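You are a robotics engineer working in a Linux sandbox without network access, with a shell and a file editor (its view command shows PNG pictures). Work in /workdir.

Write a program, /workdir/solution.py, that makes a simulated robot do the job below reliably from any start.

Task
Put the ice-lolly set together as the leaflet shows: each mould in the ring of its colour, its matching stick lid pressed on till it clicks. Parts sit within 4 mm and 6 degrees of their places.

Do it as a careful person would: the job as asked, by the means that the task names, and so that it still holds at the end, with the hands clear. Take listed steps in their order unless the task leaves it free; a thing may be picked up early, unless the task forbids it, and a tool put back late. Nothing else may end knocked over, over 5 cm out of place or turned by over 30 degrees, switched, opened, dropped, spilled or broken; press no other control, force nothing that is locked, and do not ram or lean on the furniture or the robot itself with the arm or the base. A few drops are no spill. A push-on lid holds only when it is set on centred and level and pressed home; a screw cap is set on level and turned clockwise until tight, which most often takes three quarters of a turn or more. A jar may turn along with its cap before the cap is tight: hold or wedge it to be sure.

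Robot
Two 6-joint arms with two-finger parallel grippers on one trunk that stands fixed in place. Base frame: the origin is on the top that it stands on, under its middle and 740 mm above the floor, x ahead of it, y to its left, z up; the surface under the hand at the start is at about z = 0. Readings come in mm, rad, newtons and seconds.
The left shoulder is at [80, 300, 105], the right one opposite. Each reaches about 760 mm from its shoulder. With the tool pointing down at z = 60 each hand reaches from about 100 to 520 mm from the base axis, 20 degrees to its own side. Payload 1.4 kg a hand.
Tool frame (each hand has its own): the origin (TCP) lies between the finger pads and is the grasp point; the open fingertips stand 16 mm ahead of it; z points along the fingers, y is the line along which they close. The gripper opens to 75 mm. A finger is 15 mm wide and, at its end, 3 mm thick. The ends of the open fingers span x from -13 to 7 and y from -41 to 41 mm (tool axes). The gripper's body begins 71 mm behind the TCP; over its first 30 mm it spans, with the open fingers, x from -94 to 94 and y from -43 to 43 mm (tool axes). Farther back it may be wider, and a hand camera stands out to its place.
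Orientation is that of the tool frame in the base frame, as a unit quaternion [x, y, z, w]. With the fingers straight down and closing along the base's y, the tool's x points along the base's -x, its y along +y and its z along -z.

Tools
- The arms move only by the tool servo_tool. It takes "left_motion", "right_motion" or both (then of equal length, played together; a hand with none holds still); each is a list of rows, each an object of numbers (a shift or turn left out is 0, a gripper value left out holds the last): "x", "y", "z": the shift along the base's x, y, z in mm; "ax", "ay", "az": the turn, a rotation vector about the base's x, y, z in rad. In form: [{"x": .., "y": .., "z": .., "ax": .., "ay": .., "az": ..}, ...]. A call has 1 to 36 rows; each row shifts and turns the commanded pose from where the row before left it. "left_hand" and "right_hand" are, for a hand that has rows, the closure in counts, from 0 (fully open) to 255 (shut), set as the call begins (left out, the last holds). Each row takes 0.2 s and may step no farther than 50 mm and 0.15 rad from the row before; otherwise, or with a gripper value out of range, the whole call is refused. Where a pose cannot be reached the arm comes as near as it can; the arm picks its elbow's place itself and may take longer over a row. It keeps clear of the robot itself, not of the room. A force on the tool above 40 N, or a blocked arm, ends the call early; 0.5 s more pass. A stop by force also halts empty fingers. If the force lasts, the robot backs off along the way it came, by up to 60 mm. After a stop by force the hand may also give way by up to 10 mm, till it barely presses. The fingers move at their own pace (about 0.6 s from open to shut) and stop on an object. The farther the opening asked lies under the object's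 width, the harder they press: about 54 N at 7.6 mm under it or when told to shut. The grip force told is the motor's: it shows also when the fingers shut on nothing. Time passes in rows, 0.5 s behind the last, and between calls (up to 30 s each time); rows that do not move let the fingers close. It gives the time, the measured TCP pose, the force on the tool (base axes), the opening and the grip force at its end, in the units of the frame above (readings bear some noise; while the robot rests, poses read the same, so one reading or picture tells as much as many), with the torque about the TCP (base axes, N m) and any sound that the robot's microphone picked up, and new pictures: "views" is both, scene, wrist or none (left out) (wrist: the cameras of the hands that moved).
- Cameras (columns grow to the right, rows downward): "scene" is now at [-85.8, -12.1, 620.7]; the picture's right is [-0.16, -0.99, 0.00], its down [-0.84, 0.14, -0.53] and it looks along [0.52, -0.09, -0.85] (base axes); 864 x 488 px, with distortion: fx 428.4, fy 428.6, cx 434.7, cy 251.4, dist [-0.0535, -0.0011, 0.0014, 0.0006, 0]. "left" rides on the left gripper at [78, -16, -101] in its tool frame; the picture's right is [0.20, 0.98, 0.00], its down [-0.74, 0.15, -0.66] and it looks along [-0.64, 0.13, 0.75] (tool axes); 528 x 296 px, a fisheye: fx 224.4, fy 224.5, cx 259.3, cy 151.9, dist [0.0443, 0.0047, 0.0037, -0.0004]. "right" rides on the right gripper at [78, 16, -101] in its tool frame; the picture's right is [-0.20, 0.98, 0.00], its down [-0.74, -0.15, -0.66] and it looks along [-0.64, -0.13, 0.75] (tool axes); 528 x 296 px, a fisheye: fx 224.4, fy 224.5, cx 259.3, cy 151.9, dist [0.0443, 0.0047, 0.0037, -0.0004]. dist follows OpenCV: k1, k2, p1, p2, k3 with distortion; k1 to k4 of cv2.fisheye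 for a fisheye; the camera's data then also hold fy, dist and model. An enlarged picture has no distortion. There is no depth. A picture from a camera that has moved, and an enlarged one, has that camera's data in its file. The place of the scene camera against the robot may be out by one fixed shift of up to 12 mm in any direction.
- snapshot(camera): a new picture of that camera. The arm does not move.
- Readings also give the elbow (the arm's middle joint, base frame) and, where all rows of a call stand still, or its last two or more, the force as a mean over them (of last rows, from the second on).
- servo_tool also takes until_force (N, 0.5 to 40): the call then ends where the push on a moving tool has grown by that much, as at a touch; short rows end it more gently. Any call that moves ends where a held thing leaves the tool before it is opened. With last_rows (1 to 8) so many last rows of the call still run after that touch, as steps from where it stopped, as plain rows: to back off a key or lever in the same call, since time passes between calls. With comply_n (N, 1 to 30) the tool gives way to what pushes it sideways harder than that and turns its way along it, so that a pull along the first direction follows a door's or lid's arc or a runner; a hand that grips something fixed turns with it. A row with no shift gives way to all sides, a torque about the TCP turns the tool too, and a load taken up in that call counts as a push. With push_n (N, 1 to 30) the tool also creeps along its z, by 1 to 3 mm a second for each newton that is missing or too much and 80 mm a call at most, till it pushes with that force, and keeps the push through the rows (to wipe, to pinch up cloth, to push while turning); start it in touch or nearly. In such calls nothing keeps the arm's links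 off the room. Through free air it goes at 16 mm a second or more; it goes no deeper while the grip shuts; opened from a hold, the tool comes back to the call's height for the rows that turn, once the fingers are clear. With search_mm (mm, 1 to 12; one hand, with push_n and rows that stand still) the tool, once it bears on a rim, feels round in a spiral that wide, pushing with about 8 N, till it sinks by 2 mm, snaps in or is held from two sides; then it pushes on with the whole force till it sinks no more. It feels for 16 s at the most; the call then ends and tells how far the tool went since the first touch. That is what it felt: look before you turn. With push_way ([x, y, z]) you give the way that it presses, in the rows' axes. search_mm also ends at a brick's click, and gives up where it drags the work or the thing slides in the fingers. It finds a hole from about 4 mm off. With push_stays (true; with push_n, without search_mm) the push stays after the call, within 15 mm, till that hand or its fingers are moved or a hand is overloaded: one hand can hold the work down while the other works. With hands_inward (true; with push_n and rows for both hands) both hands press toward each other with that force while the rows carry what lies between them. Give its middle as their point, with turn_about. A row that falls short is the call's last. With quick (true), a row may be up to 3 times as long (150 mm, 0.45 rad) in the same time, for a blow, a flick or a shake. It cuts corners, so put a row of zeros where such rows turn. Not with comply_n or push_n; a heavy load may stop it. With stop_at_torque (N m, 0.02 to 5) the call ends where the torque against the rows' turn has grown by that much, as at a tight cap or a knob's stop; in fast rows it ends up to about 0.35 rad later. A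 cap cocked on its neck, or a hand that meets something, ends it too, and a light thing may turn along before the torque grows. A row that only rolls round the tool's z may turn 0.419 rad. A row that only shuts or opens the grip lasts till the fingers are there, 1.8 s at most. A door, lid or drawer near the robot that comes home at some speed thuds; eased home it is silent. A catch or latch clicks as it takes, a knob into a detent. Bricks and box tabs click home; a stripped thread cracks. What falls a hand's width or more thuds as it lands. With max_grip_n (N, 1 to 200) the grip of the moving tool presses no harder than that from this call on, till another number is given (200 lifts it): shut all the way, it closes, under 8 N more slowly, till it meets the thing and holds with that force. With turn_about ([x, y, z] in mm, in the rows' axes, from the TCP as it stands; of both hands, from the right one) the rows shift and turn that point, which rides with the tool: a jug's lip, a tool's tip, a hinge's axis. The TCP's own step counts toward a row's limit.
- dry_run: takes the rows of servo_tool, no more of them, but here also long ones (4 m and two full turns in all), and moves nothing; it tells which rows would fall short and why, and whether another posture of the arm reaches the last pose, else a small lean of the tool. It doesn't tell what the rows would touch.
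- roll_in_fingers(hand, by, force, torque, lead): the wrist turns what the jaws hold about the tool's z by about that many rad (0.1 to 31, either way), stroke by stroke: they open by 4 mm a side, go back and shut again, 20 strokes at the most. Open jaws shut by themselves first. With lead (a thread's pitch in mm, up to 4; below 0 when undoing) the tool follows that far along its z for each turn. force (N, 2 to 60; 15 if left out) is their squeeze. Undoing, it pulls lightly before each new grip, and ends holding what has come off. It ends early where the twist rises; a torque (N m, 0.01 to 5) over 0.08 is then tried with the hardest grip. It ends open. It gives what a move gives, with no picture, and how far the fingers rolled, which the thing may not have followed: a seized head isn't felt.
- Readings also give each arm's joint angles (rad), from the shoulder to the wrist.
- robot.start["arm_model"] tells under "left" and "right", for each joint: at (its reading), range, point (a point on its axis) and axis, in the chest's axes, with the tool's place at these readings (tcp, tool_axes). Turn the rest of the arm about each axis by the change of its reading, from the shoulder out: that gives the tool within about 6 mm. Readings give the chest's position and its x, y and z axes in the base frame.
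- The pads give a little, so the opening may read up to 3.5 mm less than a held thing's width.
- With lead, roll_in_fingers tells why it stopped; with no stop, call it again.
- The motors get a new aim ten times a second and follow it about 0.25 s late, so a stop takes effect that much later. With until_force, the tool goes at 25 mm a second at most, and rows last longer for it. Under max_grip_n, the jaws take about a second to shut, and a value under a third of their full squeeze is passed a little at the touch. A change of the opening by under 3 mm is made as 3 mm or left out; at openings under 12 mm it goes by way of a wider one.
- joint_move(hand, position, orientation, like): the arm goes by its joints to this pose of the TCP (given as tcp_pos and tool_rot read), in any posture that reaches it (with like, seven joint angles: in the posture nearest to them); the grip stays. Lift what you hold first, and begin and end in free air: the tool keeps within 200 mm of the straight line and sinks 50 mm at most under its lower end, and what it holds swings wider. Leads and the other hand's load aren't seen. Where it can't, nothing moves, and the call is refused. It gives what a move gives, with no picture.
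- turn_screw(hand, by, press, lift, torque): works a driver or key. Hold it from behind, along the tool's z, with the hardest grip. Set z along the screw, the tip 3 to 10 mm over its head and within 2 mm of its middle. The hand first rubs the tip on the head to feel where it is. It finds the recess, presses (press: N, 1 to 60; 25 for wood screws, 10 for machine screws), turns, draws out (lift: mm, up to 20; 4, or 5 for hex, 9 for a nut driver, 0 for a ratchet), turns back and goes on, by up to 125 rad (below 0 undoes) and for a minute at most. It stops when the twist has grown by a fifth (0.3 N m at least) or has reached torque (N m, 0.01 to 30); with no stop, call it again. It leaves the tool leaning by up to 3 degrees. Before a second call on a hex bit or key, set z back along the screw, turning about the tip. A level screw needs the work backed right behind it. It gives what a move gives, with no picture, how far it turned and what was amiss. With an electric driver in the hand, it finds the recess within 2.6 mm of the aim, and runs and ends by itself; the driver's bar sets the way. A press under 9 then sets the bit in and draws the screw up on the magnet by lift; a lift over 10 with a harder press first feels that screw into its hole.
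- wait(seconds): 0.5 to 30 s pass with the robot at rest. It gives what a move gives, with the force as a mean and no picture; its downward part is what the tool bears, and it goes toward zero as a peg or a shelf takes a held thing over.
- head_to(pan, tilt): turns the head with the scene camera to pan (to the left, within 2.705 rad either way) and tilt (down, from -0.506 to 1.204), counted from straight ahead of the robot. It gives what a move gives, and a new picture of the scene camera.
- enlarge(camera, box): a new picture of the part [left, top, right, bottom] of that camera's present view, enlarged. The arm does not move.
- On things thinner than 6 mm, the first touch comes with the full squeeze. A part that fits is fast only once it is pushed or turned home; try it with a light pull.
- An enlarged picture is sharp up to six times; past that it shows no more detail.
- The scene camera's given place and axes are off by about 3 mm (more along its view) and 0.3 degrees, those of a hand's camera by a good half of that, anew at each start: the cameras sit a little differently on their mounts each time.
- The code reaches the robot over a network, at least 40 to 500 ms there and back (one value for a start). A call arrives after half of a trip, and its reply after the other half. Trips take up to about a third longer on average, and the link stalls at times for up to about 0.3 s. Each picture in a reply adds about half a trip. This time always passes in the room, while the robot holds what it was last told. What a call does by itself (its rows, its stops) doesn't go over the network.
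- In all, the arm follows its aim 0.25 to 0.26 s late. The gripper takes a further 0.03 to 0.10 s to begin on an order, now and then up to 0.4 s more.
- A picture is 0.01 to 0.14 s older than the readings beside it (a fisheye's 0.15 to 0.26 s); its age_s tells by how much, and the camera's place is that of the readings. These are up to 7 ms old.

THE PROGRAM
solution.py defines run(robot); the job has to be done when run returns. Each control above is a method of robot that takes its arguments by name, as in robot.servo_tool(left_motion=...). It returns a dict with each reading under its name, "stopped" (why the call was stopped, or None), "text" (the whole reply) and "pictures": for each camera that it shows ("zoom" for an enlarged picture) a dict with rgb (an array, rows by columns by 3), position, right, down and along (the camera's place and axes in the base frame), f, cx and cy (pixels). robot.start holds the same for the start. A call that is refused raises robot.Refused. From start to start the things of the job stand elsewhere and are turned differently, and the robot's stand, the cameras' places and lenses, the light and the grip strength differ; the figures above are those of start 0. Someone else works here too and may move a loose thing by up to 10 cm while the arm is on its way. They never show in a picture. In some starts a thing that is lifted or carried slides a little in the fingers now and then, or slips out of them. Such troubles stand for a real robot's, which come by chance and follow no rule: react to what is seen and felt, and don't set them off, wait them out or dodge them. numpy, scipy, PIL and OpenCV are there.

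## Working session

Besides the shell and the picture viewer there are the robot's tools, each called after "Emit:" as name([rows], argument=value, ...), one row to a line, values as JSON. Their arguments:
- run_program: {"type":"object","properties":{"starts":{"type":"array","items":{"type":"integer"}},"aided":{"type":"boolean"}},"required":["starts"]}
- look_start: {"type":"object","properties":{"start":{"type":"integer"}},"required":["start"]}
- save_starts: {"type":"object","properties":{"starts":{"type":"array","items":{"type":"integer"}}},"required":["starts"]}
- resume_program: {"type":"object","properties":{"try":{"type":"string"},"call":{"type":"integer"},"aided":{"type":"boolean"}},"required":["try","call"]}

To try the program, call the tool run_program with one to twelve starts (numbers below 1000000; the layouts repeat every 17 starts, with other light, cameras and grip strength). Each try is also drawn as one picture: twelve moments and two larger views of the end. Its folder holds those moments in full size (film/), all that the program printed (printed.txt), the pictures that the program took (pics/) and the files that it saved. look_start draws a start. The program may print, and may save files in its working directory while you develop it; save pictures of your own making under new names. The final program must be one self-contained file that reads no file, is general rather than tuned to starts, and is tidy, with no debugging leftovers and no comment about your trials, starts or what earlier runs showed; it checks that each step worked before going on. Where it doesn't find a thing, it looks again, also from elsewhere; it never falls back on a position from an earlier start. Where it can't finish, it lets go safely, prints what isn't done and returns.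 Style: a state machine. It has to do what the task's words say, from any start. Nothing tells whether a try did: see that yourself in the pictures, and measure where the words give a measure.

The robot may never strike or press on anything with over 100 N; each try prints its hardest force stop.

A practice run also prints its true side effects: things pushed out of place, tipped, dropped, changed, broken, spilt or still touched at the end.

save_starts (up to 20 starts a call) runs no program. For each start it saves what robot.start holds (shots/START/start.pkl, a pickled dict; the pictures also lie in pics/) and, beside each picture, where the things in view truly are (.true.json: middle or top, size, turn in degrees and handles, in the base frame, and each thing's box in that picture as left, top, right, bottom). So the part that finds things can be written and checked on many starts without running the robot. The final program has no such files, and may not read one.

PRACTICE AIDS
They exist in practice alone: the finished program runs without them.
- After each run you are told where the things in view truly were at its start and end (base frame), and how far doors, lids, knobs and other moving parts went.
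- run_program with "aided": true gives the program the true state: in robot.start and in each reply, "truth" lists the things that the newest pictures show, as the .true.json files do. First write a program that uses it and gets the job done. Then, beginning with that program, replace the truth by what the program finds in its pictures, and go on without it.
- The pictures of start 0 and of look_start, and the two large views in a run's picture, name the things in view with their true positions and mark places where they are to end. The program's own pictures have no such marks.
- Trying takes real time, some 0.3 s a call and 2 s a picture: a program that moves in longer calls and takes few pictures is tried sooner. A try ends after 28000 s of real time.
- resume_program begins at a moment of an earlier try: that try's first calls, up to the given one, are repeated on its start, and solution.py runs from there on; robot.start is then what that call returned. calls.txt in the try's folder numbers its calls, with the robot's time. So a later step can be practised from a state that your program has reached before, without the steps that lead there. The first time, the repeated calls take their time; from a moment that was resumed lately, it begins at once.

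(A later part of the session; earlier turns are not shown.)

```bash
cd /workdir && sed -n 1,330p src/p7_job.py
```

```text
# ---------------------------------------------------------------------------
# The job
# ---------------------------------------------------------------------------

# The leaflet's steps, each a kind of part and the colours that it may take in any order.
STEPS = [("plate", (None,))] + [(kind, row) for kind in ("mould", "lid") for row in (COLOURS[:3], COLOURS[3:])]
PARTS = [(kind, colour) for kind, colours in STEPS for colour in colours]
RACKS = (("mould rack", 1), ("lid rack", -1))
PRESS_FORCES = (7, 13, 18, 24, 30)
HEAD = {"pan": -0.12, "tilt": 0.97}
HEAD_ASIDE = ({"pan": -0.9, "tilt": 1.05}, {"pan": 0.75, "tilt": 1.05})
IN_HAND = (4, 4, 4, 0.15, 0.15, 0.15)
LEVEL = (4, 4, 2, 0.004, 0.004, 0.02)
STILL = (4, 4, 2, 0.004, 0.004, 0.06)
IN_RING = (0.7, 0.7, 1.0, 0.2, 0.2, 0.02)
RING_DEPTH = 44.0       # how far under its mouth a seated mould passes through its ring
SQUASH = 0.88           # the share of its width that is left of a lid which gives in the grip
MOST_TROUBLES, MOST_LOOKS, MOST_CARRIES = 45, 14, 15


def carried(tool, old, new, round_part):
    """The tool pose that follows a part from one pose to another; a round part's turn about its axis is left out."""
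    turn = turn_from_to(old[:3, 2], new[:3, 2]) if round_part else rotvec(new @ inv(old))
    return shifted(turned(tool, turn, old[:3, 3]), new[:3, 3] - old[:3, 3])


def extent(members, margin):
    """Points that bound the members with a margin."""
    corners = np.vstack([points for _, shape, T in members for points in shape.corners(T, 8)])
    return np.vstack([corners + margin * way for way in np.vstack([np.eye(3), -np.eye(3)])])


class Job:
    """The state machine. Each state is a method that returns the next one."""

    def __init__(self, robot):
        self.robot = robot
        self.arms = [Arm(robot, hand) for hand in HANDS]
        self.things = [Thing("robot", HERE)]
        self.planner = Planner(self.arms, self.things)
        self.white = self.lens = None
        self.level = HERE
        self.part = self.seat = self.arm = self.take = self.put = self.hold = None
        self.to_seat = False
        self.had_plate = False      # the plate has been seated on the stand
        self.audit_due = False      # parts of the set may have been disturbed since they were measured
        self.clicked = set()        # the colours whose lids have clicked home
        self.way_back = []          # tool poses that lead the working hand back into free space
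        self.visited = []           # postures from which a hand has looked since the last carry
        self.unseen = NOTHING       # places where a missing part may still be
        self.troubles = self.searches = self.retries = 0
        self.carries = dict.fromkeys(PARTS, 0)

    def run(self, state):
        while state:
            try:
                state = state()
            except Exception as trouble:
                print(f"{state.__name__}: {trouble}")
                self.troubles += 1
                beyond = self.troubles - MOST_TROUBLES
                state = self.recover if beyond < 0 else self.give_up if beyond < 3 else self.report

    # What is known

    def known(self, kind, colour=None):
        return next((thing for thing in self.things if (thing.kind, thing.colour) == (kind, colour)), None)

    def note(self, thing):
        if thing:
            self.things[:] = [other for other in self.things if other.name != thing.name] + [thing]

    def seat_of(self, kind, colour):
        plate = self.known("plate")
        on_plate = kind != "plate" and plate and plate.seated
        plate_T = plate.T if on_plate else self.known("stand").T @ pose(PLATE_TOP * EZ)
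        return plate_T if kind == "plate" else plate_T @ pose((*RINGS[colour], MOULD_TOP - PLATE_TOP))

    def in_ring(self, part):
        """Whether a mould, open or closed, is in its ring, upright or not."""
        plate = self.known("plate")
        return (bool(plate) and plate.seated and (part.kind == "mould" or part.colour in self.clicked)
                and alike(part.T, self.seat_of("mould", part.colour), 25, 0.45))

    def set_before(self, last):
        """The members of the set as it will stand up to the end of that part's step, without the part."""
        count = 1 + next(k for k, (kind, colours) in enumerate(STEPS) if kind == last.kind and last.colour in colours)
        return members_of([Thing(kind, self.seat_of(kind, colour), colour) for kind, colours in STEPS[:count]
                           for colour in colours if (kind, colour) != (last.kind, last.colour)])

    def undone(self):
        return [name for name in PARTS if not (self.known(*name) and self.known(*name).seated)]

    def loose(self):
        """The parts that are still to be seated and have not been given up, in the leaflet's order."""
        return [self.known(*name) for name in self.undone() if self.known(*name) and self.carries[name] < MOST_CARRIES]

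    def next_step(self):
        undone = self.undone()
        ready = [part for part in self.loose()
                 if {"plate": None, "mould": PARTS[0], "lid": ("mould", part.colour)}[part.kind] not in undone]
        steps = ([part for part in ready if part.kind == kind and part.colour in colours] for kind, colours in STEPS)
        return next(filter(None, steps), [])

    # Moving and looking

    def go(self, arm, q, margin=25.0):
        holding = arm is self.arm and self.hold is not None
        load = apply(self.hold, self.part.skin()) if holding else NOTHING
        arm.sweep(self.planner.space(arm, self.part if holding else None).travel(q, load, margin))
        if holding:
            self.part.T = arm.tool() @ self.hold

    def park(self, keep=None):
        for arm in self.arms:
            if arm is not keep and norm(arm.target - PARK) > 0.2:
                self.go(arm, PARK)
                arm.anchor()

    def look_toward(self, points):
        """Takes a hand to a new posture that shows it the most of the points. Tells which hand and which points."""
        choices = []
        for arm in self.arms:
            q, sizes = self.planner.space(arm).lookouts(points, 30.0)
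            novelty = np.min([np.ones(len(q))] + [norm(arm.camera(q)[:, :3, 3] - eye) / 150 for eye in self.visited], 0)
            choices += zip(sizes.sum(1) * novelty, [arm] * len(q), q, sizes > 0)
        _, arm, q, seen = max(choices, key=lambda choice: choice[0], default=(0, None, None, [False]))
        if not np.any(seen):
            return None, seen
        self.park(keep=arm)
        self.go(arm, q, 30.0)
        self.visited.append(arm.camera()[:3, 3])
        return arm, seen

    def hidden_places(self):
        """Points just over the table that the scene camera does not see well."""
        points = np.array(list(product(np.arange(20, 780, 40), np.arange(-780, 640, 40), [28.0])))
        obstacles = Obstacles(members_of(self.things) + [member for arm in self.arms for member in arm.members()])
        points = points[obstacles.clearance(points[:, None], 0.0, 12.0) >= 12]
        lines = np.moveaxis(np.linspace(points, self.planner.eye, 50)[1:-12], 0, 1)
        return points[(obstacles.clearance(lines, 0.0, 10.0) < 10) | ~self.lens.shows(self.lens.project(points), 10)]

    def scene_view(self, picture):
        return View(picture, self.white, self.level @ camera_pose(picture))

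    def scene_close_up(self, points):
        pixels = self.lens.project(points)
        half = np.clip((np.ptp(pixels, axis=0) / (16, 9)).max() * np.array([8, 4.5]), (96, 54), self.lens.size / 2)
        middle = np.clip((pixels.min(0) + pixels.max(0)) / 2, half, self.lens.size - half)
        box = [int(n) for n in np.r_[middle - half, middle + half]]
        return self.scene_view(self.robot.enlarge(camera="scene", box=box)["pictures"]["zoom"])

    def mosaic(self):
        width, height = self.lens.size
        tile = np.array([304, 171])
        corners = product(np.linspace(0, width - tile[0], 3), np.linspace(0, height - tile[1], 3))
        boxes = [[int(n) for n in (*corner, *(corner + tile))] for corner in corners]
        tiles = [self.robot.enlarge(camera="scene", box=box)["pictures"]["zoom"] for box in boxes]
        return self.scene_view(stitch(tiles))

    def assess(self, thing, view, slack, reach=12.0):
        """The pose at which the view shows a thing that is expected nearby, and how well (0 if not at all)."""
        others, floor = [other for other in self.things if other is not thing], -np.inf
        if thing.colour in self.clicked:
            thing = Thing("closed mould", thing.T, thing.colour)
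            others = [other for other in others if other.colour != thing.colour]
        plate = self.known("plate")
        over_plate = plate and plate.seated and np.all(np.abs(apply(inv(plate.T), thing.middle())[:2]) < (110, 70))
        if thing.shape and over_plate:
            floor = PLATE_TOP       # the steel below mirrors the part
        fit = fit_thing(thing, view, slack, reach, others, floor, -RING_DEPTH * (slack is IN_RING))
        if fit.count < max(30, 0.3 * np.sum(fit.gap > -3)) or fit.share < 0.18:
            return fit.T, 0.0
        if not thing.shape:
            return fit.T, fit.share
        sight = Sight(view, self.things, halo=int(3 * view.focal[0] / norm(thing.middle() - view.T[:3, 3])))
        shown, missing = sight.agreement(Thing(thing.kind, fit.T), view.mask(thing.colour))
        return fit.T, (missing < 0.3 * shown) * (shown - 2 * missing) * (0.3 + 0.7 * fit.share)

    def measured(self, thing, view, slack, reach=12.0):
        T, merit = self.assess(thing, view, slack, reach)
        return T if merit > 0 else None

    def likeliest(self, thing, view, trials):
        """The best of several fits, each given as a pose to begin from, its slack, its reach and its weight."""
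        before, results = thing.T, []
        for thing.T, slack, reach, weight in trials:
            T, merit = self.assess(thing, view, slack, reach)
            results.append((weight * merit, T))
        thing.T = before
        merit, T = max(results, key=lambda result: result[0])
        return T if merit > 0 else None

    def presumed(self, thing, view):
        """The pose of a thing that could not be measured, if the view does not speak against it."""
        if not Sight(view, self.things, halo=10).confirms(thing):
            raise Trouble(f"the {thing.name} is not where it was")
        return thing.T

    def locate(self, thing, view, slack, within=np.inf):
        T = self.measured(thing, view, slack)
        return T if T is not None and apart(T, thing.T)[0] < within else self.presumed(thing, view)

    def ring_in(self, view):
        """The present part's seat, as the view shows the plate."""
        plate = self.known("plate")
        return self.locate(plate, view, LEVEL) @ inv(plate.T) @ self.seat

    def judge(self, part, view):
        """Measures a part in a view of the scene camera and notes if it is seated. Tells if it was made out."""
        plate, stand, upright = self.known("plate"), self.known("stand"), self.in_ring(part)
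        if upright:
            T = self.measured(plate, view, LEVEL)
            plate.T = plate.T if T is None else pose(T[:3, 3] * (1, 1, 0) + PLATE_TOP * EZ, yaw_of(T) * EZ)
            part.T = self.seat_of(part.kind, part.colour)
        T = self.measured(part, view, IN_RING, 21) if upright else self.measured(part, view, NEARBY)
        if T is None:
            return False
        if part is plate:
            part.seated = bool(stand) and np.all(np.less(apart(self.seat_of("plate", None), T), (3.5, 0.035)))
            self.had_plate |= part.seated
        else:
            part.seated = upright and alike(part.T, T, 4.0, rad(3.5 if part.colour in self.clicked else 4.5))
        part.T, part.sure = part.T if upright and part.seated else T, True
        self.join(part)
        return True

    def join(self, part):
        """Keeps a lid that has clicked home and its mould together."""
        if part.colour in self.clicked:
            for kind, seated in (("lid", part.seated), ("mould", self.in_ring(part))):
                other = self.known(kind, part.colour) or Thing(kind, part.T, part.colour)
                other.T, other.seated = part.T, seated
                self.note(other)

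    def find_missing(self, view):
        """Finds the things that are not known, and returns the parts among them."""
        before = list(self.things)
        if not self.known("plate"):
            self.note(find_plate(view))
        plate = self.known("plate")
        if plate and plate not in before and abs(plate.T[2, 3] - PLATE_TOP) < 5 and plate.T[2, 2] > 0.998:
            plate.seated = self.had_plate
            if plate.seated:
                self.note(Thing("stand", flat_pose(*plate.T[:2, 3], 0, yaw_of(plate.T))))
        if not self.known("stand"):
            self.note(find_stand(view))
        sight = Sight(view, self.things)
        for colour in COLOURS:
            kinds = KINDS[:1] if colour in self.clicked else KINDS
            for part in sight.find_parts(colour, [kind for kind in kinds if not self.known(kind, colour)]):
                self.note(part)
                self.join(part)
        return [thing for thing in self.things if thing not in before and thing.shape]

    def take_stock(self, view):
        """Forgets what the view contradicts and finds what is missing."""
        furniture = [find_leaflet(view), find_basket(view), *(find_rack(view, *rack) for rack in RACKS)]
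        certain = furniture + [self.holding() and self.part]
        for thing in certain:
            self.note(thing)
        sight = Sight(view, self.things)
        self.things[:] = [thing for thing in self.things if thing in certain or sight.confirms(thing)]
        for colour in self.clicked:
            if not all(self.known(kind, colour) for kind in KINDS):
                self.things[:] = [thing for thing in self.things if thing.colour != colour]
        if self.part in self.things and not (self.part.sure or self.holding() or self.judge(self.part, view)):
            self.things.remove(self.part)
        for part in self.find_missing(view):
            if self.in_ring(part):
                self.judge(part, view)

    def holding(self):
        return self.hold is not None and self.fingers_stopped()

    def fingers_stopped(self):
        """Whether the fingers have stopped at about the part's width. Its edges sink into the pads."""
        return self.arm.gap > 0.85 * self.take.width - 2.5

    def measure_hold(self, also=(), must=True):
        """Finds how the part lies in the hand, where it may have slid, and returns the view."""
        arm, part = self.arm, self.part
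        if not self.holding():
            raise Trouble(f"the {part.name} is no longer in the hand")
        part.T = arm.tool() @ self.hold
        view = arm.look_closely(extent(part.placed() + list(also), 10))
        squashed = part.kind == "lid" and arm.gap < self.take.width - 2.2
        T = self.likeliest(part, view.stretched(arm.tool(), 1 / SQUASH) if squashed else view,
                           [(arm.tool() @ spin(1, turn) @ self.hold, IN_HAND, reach, weight)
                            for turn, reach, weight in ((0, 8, 1.15), (0, 21, 1), (0.3, 21, 1), (-0.3, 21, 1))])
        if T is not None:
            part.T, self.hold = T, inv(arm.tool()) @ T
        elif must:
            raise Trouble(f"the {part.name} cannot be made out in the hand")
        return view

    def bring(self, T, height, **options):
        """Moves the held part to that height over a pose. Tells if it touched something."""
        tool = self.arm.tool(self.arm.target)
        touched = self.arm.glide(carried(tool, tool @ self.hold, shifted(T, height * EZ), self.part.shape), **options)
        self.part.T = self.arm.tool() @ self.hold
        return touched

    def hover(self, T, height):
        self.bring(T, height)
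        self.arm.settle()
        self.part.T = self.arm.tool() @ self.hold

    def lower(self, T, height, leeway, **options):
        """Lowers the held part to that height over a pose and makes sure that it has not landed on something."""
        self.bring(T, height, **options)
        short = self.part.T[:3, 3] - T[:3, 3] - height * EZ
        if short[2] > leeway or norm(short[:2]) > 8:
            raise Trouble(f"the {self.part.name} did not go down into its place")

    # Choosing a carry

    def adopt(self, part, plan):
        """Makes a carry of a part the present one, if the plan finds one."""
        seat = self.seat_of(part.kind, part.colour)
        move = plan(seat)
        if move:
            self.part, self.seat, self.take, self.put, self.arm = part, seat, move.take, move.put, move.take.arm
            self.to_seat, self.retries, self.visited = bool(move.put) and move.put.part_T is seat, 0, []
            self.carries[part.kind, part.colour] += 1
        return move

    def adopt_step(self, step, limit):
```

```bash
cd /workdir && sed -n 330,700p src/p7_job.py
```

```text
    def adopt_step(self, step, limit):
        """Adopts a carry that brings one of the step's parts to its seat, or nearer to it."""
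        return any(self.adopt(part, lambda seat: self.planner.to_seat(part, seat, limit)) for part in step)

    def crowds_set(self, part, distance=130.0):
        base, spot = Obstacles(self.known("stand").placed()[:1]), part.middle() * (1, 1, 0) + 8 * EZ
        return part.shape and base.clearance(spot[None], 0.0, distance) < distance

    def clear_way(self, step):
        """Adopts a carry that moves a later part away before the growing set shuts it in."""
        planner = self.planner
        for part in self.loose():
            if self.crowds_set(part) and not part.cleared and part is not step[0] and not self.in_ring(part):
                part.cleared, built = True, self.set_before(part)
                shut_in = (self.crowds_set(part, 5)
                           or planner.pick_risk(part, built) > planner.pick_risk(part) + 2 * REGRIP_RISK)
                if shut_in and self.adopt(part, lambda seat: planner.aside(part, seat, built)
                                          or planner.extricate(part, DEAD_END_RISK)):
                    return True
        return False

    def make_room(self, step):
        """Adopts a carry that moves a neighbour away from one of the step's parts."""
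        for part, other in product(step, self.loose()):
            if other is not part and other.shape and norm(other.middle() - part.middle()) < 160:
                room = [(None, Round([(150, 150), (0, 150)]), pose(part.middle() * (1, 1, 0)))]
                if self.adopt(other, lambda seat: self.planner.aside(other, seat, room + self.set_before(other))):
                    return True
        return False

    # States

    def begin(self):
        """Raises the arms out of the scene camera's sight, sets that camera true and finds everything."""
        for arm in self.arms:
            raised = arm.q - (0, 0.35, 0, 0, 0, 0)
            arm.sweep([raised, np.r_[PARK[0], raised[1:]], PARK])
        picture = self.robot.head_to(**HEAD)["pictures"]["scene"]
        self.white = white_of(picture["rgb"])
        self.lens = self.scene_view(picture)
        view = self.mosaic()
        told = view.T
        view.T = levelling(view, list(filter(None, (find_rack(view, *rack) for rack in RACKS)))) @ view.T
        view.T = centring(view) @ view.T
        self.level = view.T @ inv(told)
        self.lens.T = self.level @ self.lens.T
        self.planner.eye = view.T[:3, 3]
        self.note(find_table(view))
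        self.take_stock(view)
        return self.calibrate

    def calibrate(self):
        """Shows each hand's camera the things on its side of the table from several postures."""
        points = np.array([apply(T, shape.height.max() * EZ) for thing in self.things if thing.sure
                           for colour, shape, T in thing.placed() if colour in COLOURS])
        for arm in self.arms:
            self.park(keep=arm)
            own = points[np.argsort(norm(points - ARM_BASE[arm.hand] - 300 * EX))[:6 if arm.hand == "left" else 12]]
            while not arm.calibrated():
                margin = 30 + arm.doubt
                q, seen = self.planner.space(arm).lookouts(own, margin)
                novelty = np.min([norm((q - old) * (1.5, 1.5, 1.5, 1, 1, 0.6)) for old in arm.postures or [PARK]], 0)
                worth = np.minimum(seen.sum(1), 5) * np.minimum(novelty, 1.5 if arm.postures else 0.1)
                arm.postures.append(q[worth.argmax()])
                self.go(arm, arm.postures[-1], margin)
                miss = arm.learn(arm.look(), self.things, arm.doubt)
                if miss is not None:
                    arm.doubt = np.clip(max(1.5 * miss, 0.6 * arm.doubt), 7, 32)
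        return self.check

    def check(self):
        """Makes sure with the scene camera that everything is where it is believed to be."""
        self.park()
        sight = Sight(self.scene_view(self.robot.snapshot(camera="scene")["pictures"]["scene"]), self.things)
        return self.choose if all(sight.confirms(thing) for thing in self.things if thing.sure) else self.survey

    def audit(self):
        """Measures each mould in the set anew, with its lid if it has one."""
        self.park()
        self.audit_due = False
        for part in [thing for thing in self.things if thing.kind == "mould" and thing.seated]:
            self.judge(part, self.scene_close_up(extent(part.placed(), 35)))
        return self.check

    def survey(self):
        self.park()
        self.take_stock(self.mosaic())
        return self.choose

    def search(self):
        """Looks for missing things, first with the head turned aside, then with the hands' cameras."""
        self.searches += 1
        if self.searches <= len(HEAD_ASIDE):
            self.park()
            self.robot.head_to(**HEAD_ASIDE[self.searches - 1])
            view = self.mosaic()
            self.robot.head_to(**HEAD)
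            self.unseen = self.hidden_places()
            self.unseen = self.unseen[~(view.shows(view.project(self.unseen), 30) & (self.unseen[:, 0] > 200)
                                        & ~self.lens.shows(self.lens.project(self.unseen), 10))]
        else:
            arm, seen = self.look_toward(self.unseen)
            if not arm:
                self.searches = MOST_LOOKS
                return self.survey
            view, self.unseen = arm.look(), self.unseen[~seen]
        self.find_missing(view)
        return self.choose

    def inspect(self):
        """Has a hand's camera look at a part that the scene camera has not made out."""
        part = self.part
        arm, _ = self.look_toward(apply(part.T, part.skin(30.0)))
        if not arm or len(self.visited) > 3 + self.searches:
            part.sure = True
            return self.choose
        arm.learn(arm.look(), self.things, 7.0)
        view = arm.look_closely(extent(part.placed(), 35))
        self.things.remove(part)
        self.find_missing(view)
        return self.choose

    def choose(self):
        """Decides what to do next: find, inspect, clear away or seat a part."""
        if self.audit_due:
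            return self.audit
        if self.hold is not None:
            return self.carry if self.to_seat and self.known("stand") and self.part in self.next_step() else self.unload
        if not all(arm.calibrated() for arm in self.arms):
            return self.calibrate
        if self.known("stand") and all(self.known(*name) for name in PARTS):
            self.searches = 0
        elif self.searches < MOST_LOOKS:
            return self.search
        step = self.next_step() if self.known("stand") else []
        if not step:
            return self.finish
        for part in self.loose():
            if not part.sure and (part in step or self.crowds_set(part)):
                self.part = part
                return self.inspect
        if self.clear_way(step) or self.adopt_step(step, DEAD_END_RISK) or self.make_room(step):
            return self.reach
        if self.adopt_step(step, WORST_RISK):
            return self.reach
        self.carries[step[0].kind, step[0].colour] += MOST_CARRIES / 3
        step[0].sure = not step[0].shape
        raise Trouble(f"no way to take the {step[0].name}")

    def reach(self):
        """Brings the open hand before the part and looks at it closely."""
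        arm, part, take = self.arm, self.part, self.take
        self.park(keep=arm)
        self.planner.failed.append(take.tool)       # until it has worked
        arm.set_fingers(take.opening())
        self.go(arm, arm.solve(shifted(take.tool, take.empty[-1]))[0])
        arm.settle(5.0)
        arm.learn(arm.look(), self.things, 7.0)
        view = arm.look_closely(extent(part.placed(), 14))
        part.sure = part.seated = part.cleared = False
        T = self.likeliest(part, view, [(part.T, LEANING, 21, 1)] if self.in_ring(part) else
                           [(part.T, STILL, 12, 1.15), (part.T, NEARBY, 12, 1)])
        part.T = self.presumed(part, view) if T is None else T
        take.tool = carried(take.tool, take.part_T, part.T, part.shape)
        if not take.is_free():
            self.planner.failed.pop()
            part.sure = True
            return self.choose
        return self.approach

    def approach(self):
        """Moves the fingers in round or over the part."""
        arm, take = self.arm, self.take
        self.way_back = [shifted(take.tool, shift) for shift in take.empty]
        if arm.glide(*self.way_back[::-1], take.tool, touch=12) and apart(arm.tool(), take.tool)[0] > 4:
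            raise Trouble(f"the hand met something on its way to the {self.part.name}")
        arm.settle()
        return self.roll if take.stroke else self.grasp

    def roll(self):
        """Rolls the part out of its tight place under one finger. It has to be found again afterwards."""
        take = self.take
        self.things.remove(self.part)
        self.arm.glide(*[shifted(take.tool, shift) for shift in take.stroke], step=3.0)
        self.way_back = []
        self.arm.glide(*[shifted(take.tool, take.stroke[-1] + shift) for shift in take.loaded])
        return self.survey

    def grasp(self):
        """Takes the part and lifts it, unless it only has to be stood upright in its ring."""
        arm, part, take = self.arm, self.part, self.take
        arm.set_fingers(0)
        if not self.fingers_stopped() or arm.gap > take.width + 3.5:
            raise Trouble(f"the fingers closed to {arm.gap} mm on the {part.name}")
        arm.opening, arm.clicks, self.hold, self.way_back = take.width, 0, inv(take.tool) @ part.T, []
        if not self.put:
            self.hold = squared(self.hold)
        if self.to_seat and self.in_ring(part):
            self.put, self.way_back = take, [shifted(take.tool, shift) for shift in take.loaded]
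            return self.seat_mould
        arm.glide(*[shifted(take.tool, shift) for shift in take.loaded])
        self.measure_hold(must=False)
        self.planner.failed.pop()
        return self.carry

    def carry(self):
        """Takes the part to where it is to be put down, as it now lies in the hand."""
        arm, part = self.arm, self.part
        if self.to_seat:
            self.seat = self.put.part_T = self.seat_of(part.kind, part.colour)
        put = self.put and self.planner.stance_for(arm, part, self.hold, self.take.width, self.put.part_T, WORST_RISK)
        if not put:
            return self.unload
        self.put, planned = put, self.hold
        self.go(arm, arm.solve(shifted(put.tool, put.loaded[-1]))[0])
        self.measure_hold(must=self.to_seat)
        if not alike(self.hold, planned, 5, 0.1):
            return self.carry
        self.way_back = [shifted(put.tool, shift) for shift in put.loaded]
        if not self.to_seat:
            return self.lay_down
        return {"plate": self.seat_plate, "mould": self.seat_mould, "lid": self.seat_lid}[part.kind]

    def unload(self):
        """Finds a place where the part in the hand can be laid down."""
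        self.to_seat = False
        self.put = self.planner.set_down(self.arm, self.part, self.hold, self.take.width, self.seat)
        return self.carry if self.put else self.let_go

    def lay_down(self):
        arm, put = self.arm, self.put
        arm.learn(arm.look(), self.things, 7.0)
        tool = carried(put.tool, put.tool @ self.hold, put.part_T, self.part.shape)
        arm.settle()
        arm.glide(*[shifted(tool, shift) for shift in put.loaded[::-1]], shifted(tool, 0.5 * EZ), touch=7)
        if apart(arm.tool(), tool)[0] > 12:
            raise Trouble(f"the {self.part.name} met something on its way down")
        return self.release

    def seat_plate(self):
        """Lines the plate up with the pins as the scene camera sees both, and lowers it."""
        plate, target = self.part, self.seat
        holes = PIN_X * np.outer((-1, 1), EX)
        for _ in range(5):
            self.hover(target, 25)
            seen = self.locate(plate, self.scene_close_up(extent(plate.placed(), 10)), (5, 5, 0.3, 0.002, 0.002, 0.03))
            target = plate.T @ inv(seen) @ self.seat
            if norm((apply(seen, holes) - apply(self.seat, holes))[:, :2]).max() < 1.5:
                break
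        self.lower(target, 1, 4.3, step=4, touch=14)
        self.measure_hold()
        if not alike(plate.T, target, 6, 0.05):
            raise Trouble("the plate did not go down over the pins")
        return self.release

    def seat_mould(self):
        """Lines the mould up with its ring as the hand's camera sees both, and lowers it without pushing.

        Should its shoulder catch on the ring, it slides home once it is let go.
        """
        mould = self.part
        if not self.in_ring(mould):
            self.hover(self.seat, 54)
        target = self.ring_in(self.measure_hold([m for m in self.known("plate").placed() if m[0] == mould.colour]))
        self.hover(target, np.clip(mould.T[2, 3] - target[2, 3] + 5, 5, 47))
        self.lower(target, 2, 16, touch=7)
        return self.release

    def seat_lid(self):
        """Lines the lid up with its mould as the hand's camera sees both, and sets it in."""
        mould = self.known("mould", self.part.colour)
        self.hover(mould.T, 32 if self.retries == 1 else 60)
        target = self.locate(mould, self.measure_hold(mould.placed()), LEVEL, within=8)
        self.hover(target, 13)
        self.lower(target, 0, 4.3, step=3, touch=14)
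        return self.press

    def press(self):
        """Presses the lid straight down, harder and harder, until it clicks or slides off."""
        arm, lid, start = self.arm, self.part, self.arm.tool()
        for before, force in zip((0,) + PRESS_FORCES, PRESS_FORCES):
            arm.push(lid.T[:3, 3], before, force)
            if arm.clicks or arm.force[2] > 28 or norm((arm.tool() - start)[:2, 3]) > 7.5:
                break
        arm.push(lid.T[:3, 3], force, 0)
        if not arm.clicks:
            raise Trouble(f"the {lid.name} did not click")
        return self.release

    def release(self):
        arm, part = self.arm, self.part
        if arm.clicks and part.kind == "lid":
            self.clicked.add(part.colour)
        tool = arm.tool(arm.target)
        part.T = self.seat if self.to_seat else self.put.part_T
        self.hold, self.way_back = None, [shifted(tool, shift) for shift in self.put.empty]
        arm.set_fingers(self.put.opening())
        arm.glide(*self.way_back)
        self.way_back = []
        return self.verify

    def verify(self):
        """Measures with the scene camera where the part has come to rest."""
        self.park()
        made_out = self.judge(self.part, self.scene_close_up(extent(self.part.placed(), 15)))
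        self.audit_due = not self.loose()
        return self.check if made_out else self.survey

    def recover(self):
        """Backs away. A part that is still in the hand gets two more tries and is then laid down."""
        self.audit_due = True
        if self.hold is not None and not self.holding():
            self.things.remove(self.part)
            self.hold = None
        for arm in self.arms:
            arm.retreat()
        if self.holding() and self.part.kind == "lid" and (self.arm.clicks or self.part.colour in self.clicked):
            return self.release
        way_back, self.way_back = self.way_back, []
        if way_back:
            if not self.holding():
                self.arm.set_fingers(self.take.opening())
            self.arm.glide(*way_back)
        if not self.holding():
            return self.survey
        self.retries += 1
        return self.check if self.retries <= 2 else self.unload if self.retries <= 4 else self.let_go

    def let_go(self):
        """Lowers the part in the hand straight down until it rests on something, and leaves it there."""
        arm, tool = self.arm, self.arm.tool()
        drop = apply(tool @ self.hold, self.part.skin())[:, 2].min()
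        drops = [d for d in np.linspace(0, drop, 30) if along(arm, tool, [-d * EZ])[1].min() > 0]
        arm.glide(shifted(tool, -max(drops, default=0.0) * EZ), touch=5)
        self.things.remove(self.part)
        self.hold = None
        arm.set_fingers(arm.gap + SPARE_OPENING)
        arm.glide(tool)
        return self.survey if self.troubles < MOST_TROUBLES else self.finish

    def give_up(self):
        return self.let_go if self.holding() else self.finish

    def finish(self):
        self.park()
        return self.report

    def report(self):
        for kind, colour in self.undone():
            print(f"not done: the {Thing(kind, HERE, colour).name} is not in its place")
        return None


def run(robot):
    job = Job(robot)
    job.run(job.begin)
```

```bash
cd /workdir && grep -n "" runs/041_start112/log.txt | sed -n '/purple lid \[133/,/unload/p' | cut -c1-200 | head -90; cat dev.py | head -120
```

```text
"""Development wrapper: logs calls, states and fits to files in the run's folder."""
import sys, pickle, time, traceback, json, glob, os, copyreg
sys.path.insert(0,'/workdir')
import core
from core import *
from dv import overlay, undump
np.set_printoptions(precision=1,suppress=True,linewidth=200)
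cv2.setNumThreads(1)
LOG=open('log.txt','w'); TRACK=open('track.txt','w')
def log(*a): print(*a,file=LOG,flush=True)
class Proxy:
    def __init__(s,robot,n=0): s.r=robot; s.start=robot.start; s.Refused=robot.Refused; s.n=n; s.truth={}; s.note(robot.start); s.t=0
    def note(s,rep):
        t=rep.get('truth') or []
        for o in (t['things'] if isinstance(t,dict) else t):
            old=s.truth.get(o['name']); s.truth[o['name']]=o
            if old and 'shirt' not in o['name'] and norm(np.subtract(o['centre'],old['centre']))>6 and not (JOB and JOB.part and tname(JOB.part)==o['name'] and JOB.hold is not None): log('  MOVED',o['name'],old['centre'],'->',o['centre'],'t',o.get('tilt'),'call',s.n)
    def __getattr__(s,name):
        f=getattr(s.r,name)
        def call(**k):
            s.n+=1; rep=f(**k); s.note(rep)
            if name=='enlarge' and k['camera'] in HANDS:
                a=JOB.arms[HANDS.index(k['camera'])]; d=rep['pictures']['zoom']['position']-(forward(a.hand,a.q)@a.mount)[:3,3]
                if norm(d)>0.6: log('   #drift',d)
            if name=='joint_move':
                h=k['hand']; T=forward(h,joints_from_reading(h,rep[h+'_joint angles'])); G=JOB.arms[HANDS.index(h)].aim
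                log(f"   ANCHOR #{s.n} t{rep['time']} {h} off",T[:3,3]-G[:3,3],f"{np.degrees(apart(T,G)[1]):.1f}d",rep['stopped'],rep['text'][:100].replace('\n',' | '))
            if name=='servo_tool':
                s.t=rep['time']
                extra=[l for l in rep['text'].split('\n') if l and not l.startswith(('left_','right_','time','chest','head','truth')) and 'allow a turn' not in l and 'so far' not in l and l!=rep['stopped']]
                h='left' if 'left_motion' in k else 'right'; a=JOB.arms[HANDS.index(h)]
                q=joints_from_reading(h,rep[h+'_joint angles']); T=forward(h,q); qc=inverse(h,a.aim)[0]
                opts={x:v for x,v in k.items() if not x.endswith('motion')}
                who=sys._getframe(3).f_code.co_name; G=stepped(a.aim,-a.lead)
                print(json.dumps([h,who,JOB.hold is not None,a.q.tolist(),qc.tolist(),q.tolist(),rep[h+'_ft_force'],rep[h+'_torque']]),file=TRACK,flush=True)
                log(f"   #{s.n} t{rep['time']} {h[0]} {who} {len(k[h+'_motion'])} {opts or ''} off",T[:3,3]-G[:3,3],f"{np.degrees(apart(T,G)[1]):.1f}d F",rep[h+'_ft_force'],'gap',rep[h+'_finger_gap'],*(['T',rep[h+'_torque'],[(o['centre'],o['tilt']) for n,o in s.truth.items() if n.startswith(JOB.part.colour)]] if who=='push' else []),*(['**',rep['stopped'],extra] if extra or rep['stopped'] else []))
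            return rep
        return call
JOB=None; FITS=[0]
def tname(t): return {'plate':'white rack plate','stand':'steel lolly stand'}.get(t.kind) or f"{t.colour} {'lolly mould' if t.kind=='mould' else 'stick lid'}"
def brief(t): return f"{t.name} {t.middle()} t{np.degrees(np.arccos(np.clip(t.T[2,2],-1,1))):.0f}{'' if t.sure else ' unsure'}"
_assess=Job.assess; CASES=open('cases.pkl','wb')
_fit=core.fit_thing
def fit_thing_kept(*a,**k):
    f=_fit(*a,**k); fit_thing_kept.last=(a[0],f); return f
core.fit_thing=fit_thing_kept
def assess(self,thing,view,slack,reach=12.0):
    T,merit=_assess(self,thing,view,slack,reach); shown,f=fit_thing_kept.last
    k=1
    while sys._getframe(k).f_code.co_name in('measured','locate','ring_in'): k+=1
    who=sys._getframe(k).f_code.co_name; o=self.robot.truth.get(tname(thing))
    pickle.dump(dict(call=self.robot.n,who=who,T=view.T,white=self.white if view.size[0]>600 else self.arm.white,thing=(thing.kind,thing.T,thing.colour),slack=slack,reach=reach,clicked=set(self.clicked),
        things=[(t.kind,t.T,t.colour,t.seated) for t in self.things if t is not thing],truth=o,tool=self.arm.tool()),CASES); CASES.flush()
    if who=='likeliest':
        fr=sys._getframe(k); trials=fr.f_locals['trials']; HOLDS_.append((merit*trials[len(HOLDS_)][3],thing.T,shown,f))
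        if len(HOLDS_)<len(trials): return T,merit
        j=int(np.argmax([h[0] for h in HOLDS_])); m,_,shown,f=HOLDS_[j]; before=HOLDS_[0][1]; who=sys._getframe(k+1).f_code.co_name+f'[{j}]'; HOLDS_.clear()
    else: m,before=merit,thing.T
    FITS[0]+=1; n=FITS[0]
    turn=angle_between(f.T[:3,2],before[:3,2]) if thing.shape else apart(f.T,before)[1]
    tr=f"| vs truth {(thing.middle(f.T)+(11*EZ if thing.kind=='plate' else 0))-o['centre']} t{o['tilt']}" if o else ''
    log(f"  fit{n} {who} {thing.name} at",f.T[:3,3],f"t{np.degrees(np.arccos(min(1,f.T[2,2]))):.1f} moved",f.T[:3,3]-before[:3,3],f"{np.degrees(turn):.1f}d n={f.count} share={f.share:.2f}{'' if m else ' REJECTED'}",tr)
    cv2.imwrite(f'fit{n:03d}.jpg',overlay(view,[(s,T) for c,s,T in shown.placed(f.T) if c in HUES]),[1,80])
    return T,merit
Job.assess=assess; HOLDS_=[]
_conf=Sight.confirms
def confirms(self,thing):
    r=_conf(self,thing)
    if not r:
        FITS[0]+=1; log(f'  fit{FITS[0]} NOT CONFIRMED',brief(thing),self.agreement(thing,self.view.mask(thing.colour)) if thing.shape else '')
        cv2.imwrite(f'fit{FITS[0]:03d}.jpg',overlay(self.view,[(s,T) for c,s,T in thing.placed()]),[1,80])
    return r
Sight.confirms=confirms
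_fp=Sight.find_parts
def find_parts(self,colour,kinds):
    r=_fp(self,colour,kinds)
    if JOB.robot.n>15:
        for p in r: log('  found',brief(p))
    return r
Sight.find_parts=find_parts
_learn=Arm.learn
def learn(self,view,things,doubt):
    n=len(self.marks); m=_learn(self,view,things,doubt); FITS[0]+=1
    e=self.error
    log(f"  fit{FITS[0]} learn {self.hand} doubt {doubt:.0f} miss {m or -1:.1f} marks +{len(self.marks)-n} q",self.q,'err',np.degrees(e[:6]),e[6:9])
    cv2.imwrite(f'fit{FITS[0]:03d}.jpg',overlay(view,[(s,T) for t in things for c,s,T in t.placed() if c in COLOURS and apply(inv(view.T),T[:3,3])[2]>60],2),[1,70])
    return m
Arm.learn=learn
RISK=[0]; _adopt=Job.adopt
def adopt(self,part,plan):
    m=_adopt(self,part,plan)
    if m: RISK[0]=m.risk
    return m
Job.adopt=adopt
def slim(cls,drop):
    def make(o): return (object.__new__,(cls,),{k:v for k,v in vars(o).items() if k not in drop})
    return make
class Pk(pickle.Pickler):
    dispatch_table={**copyreg.dispatch_table,View:slim(View,('image','hsv','masks','edges')),Planner:slim(Planner,('grips',))}
    def persistent_id(s,o): return 'robot' if isinstance(o,Proxy) else None
def dump(job,f): Pk(open(f,'wb')).dump(job)
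def wrap_state(name):
    f=getattr(Job,name)
    def g(self):
        t=time.process_time(); log(f"> {name} {self.part.name if self.part and name not in ('choose','check','survey') else ''} call {self.robot.n}")
        if name in SAVE_AT: dump(self,f'state_{self.robot.n}_{name}.pkl')
        try: r=f(self)
        except Exception as e: log('!!',name,repr(e)); dump(self,f'trouble_{self.robot.n}.pkl'); raise
        if name=='choose' and r and r.__name__=='reach':
            take,put=self.take,self.put; G=inv(take.part_T)@take.tool
            log(f"  PLAN {brief(self.part)} {take.arm.hand} w{take.width:.0f} lean {np.degrees(np.arctan2(np.hypot(G[0,2],G[1,2]),-G[2,2]))*np.sign(-G[2,0]):.0f} r{RISK[0]:.1f} to",
                *(['SEAT'] if self.to_seat else [put.part_T[:3,3],f"t{np.degrees(np.arccos(min(1,put.part_T[2,2]))):.0f}"] if put else ['ROLL' if take.stroke else 'PINCH']),'ways at',G[:3,3],'z',take.tool[:3,2].round(2).tolist(),*[np.round(w).astype(int).tolist() for w in (take.empty,take.loaded)+((put.loaded,put.empty) if put else ())],f'cpu {time.process_time()-t:.1f}')
            COUNT['carries']+=1
        if name=='verify': log('  VERIFIED' if self.part.seated else '  rests',brief(self.part))
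        if STOP and STOP(self,name): return None
        return r
    g.__name__=name; setattr(Job,name,g)
SAVE_AT=('choose','seat_lid','press','recover','seat_plate'); STOP=None; COUNT={'carries':0}
STATES=[n for n in 'audit begin check survey calibrate inspect search choose reach grasp carry lay_down seat_plate seat_mould seat_lid press release verify recover unload let_go finish give_up roll approach'.split() if hasattr(Job,n)]
for n in STATES: wrap_state(n)
```

```bash
cd /workdir && awk '/PLAN purple lid \[133/{f=1} f{print} /> unload purple lid call 459/{exit}' runs/041_start112/log.txt | cut -c1-210 | head -70; echo; grep -n "purple mould" runs/041_start112/log.txt | grep fit | cut -c1-220
```

```text
200:  fit47 reach[0] purple mould at [420.8 206.7  93. ] t0.3 moved [ 1.2 -1.6  0.1] 0.3d n=126 share=0.59 | vs truth [ 2.9 -1.  -0.5] t0
209:  fit48 measure_hold[0] purple mould at [420.  208.3 145.4] t1.1 moved [-0.4  1.5  1.8] 1.1d n=156 share=0.79 | vs truth [1.6 2.  0.9] t1
213:  fit49 measure_hold[0] purple mould at [ 333.8 -136.9  161.2] t0.4 moved [-0.2 -0.2  0.6] 0.8d n=114 share=0.74 | vs truth [ 3.  -0.1  5.7] t1
219:  fit50 measure_hold[0] purple mould at [ 336.3 -140.2  151.3] t0.4 moved [ 0.5  0.  -0.2] 0.5d n=122 share=0.70 | vs truth [ 3.2 -1.   5.8] t1
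229:  fit53 judge purple mould at [ 337.1 -140.1   97.4] t1.4 moved [1.9 0.2 0.4] 1.4d n=120 share=0.69 | vs truth [ 0.1  0.2 -0. ] t0
619:  fit125 seat_lid purple mould at [ 337.2 -133.5   94.5] t0.1 moved [ 2.   6.8 -2.5] 0.1d n=77 share=0.59 | vs truth [ 1.1  6.5 -3. ] t0
634:  fit127 judge purple mould at [ 336.7 -140.2   97.5] t1.5 moved [ 1.6 -0.8  0.5] 1.5d n=114 share=0.63 | vs truth [-0.4 -0.   0.1] t0
657:  fit140 seat_lid purple mould at [ 337.6 -133.7   96.7] t0.2 moved [ 2.6  5.7 -0.3] 0.2d n=128 share=0.66 | vs truth [ 1.5  6.4 -0.8] t0
672:  fit142 judge purple mould at [ 337.1 -140.3   97.4] t1.6 moved [ 1.6 -0.8  0.4] 1.6d n=111 share=0.62 | vs truth [-0.   0.  -0.1] t0
696:  fit155 seat_lid purple mould at [ 337.7 -133.    95.4] t0.0 moved [ 2.2  6.5 -1.6] 0.0d n=84 share=0.57 | vs truth [ 1.7  7.  -2.1] t0
752:  fit165 seat_lid purple mould at [ 337.2 -137.7   96.3] t0.2 moved [ 1.7  1.7 -0.7] 0.2d n=81 share=0.82 | vs truth [ 0.   2.3 -1.2] t0
869:  fit191 judge purple mould at [ 337.1 -138.9   97.8] t0.0 moved [1.1 0.5 0.8] 0.0d n=148 share=0.65 | vs truth [0.1 0.  0.3] t0
```

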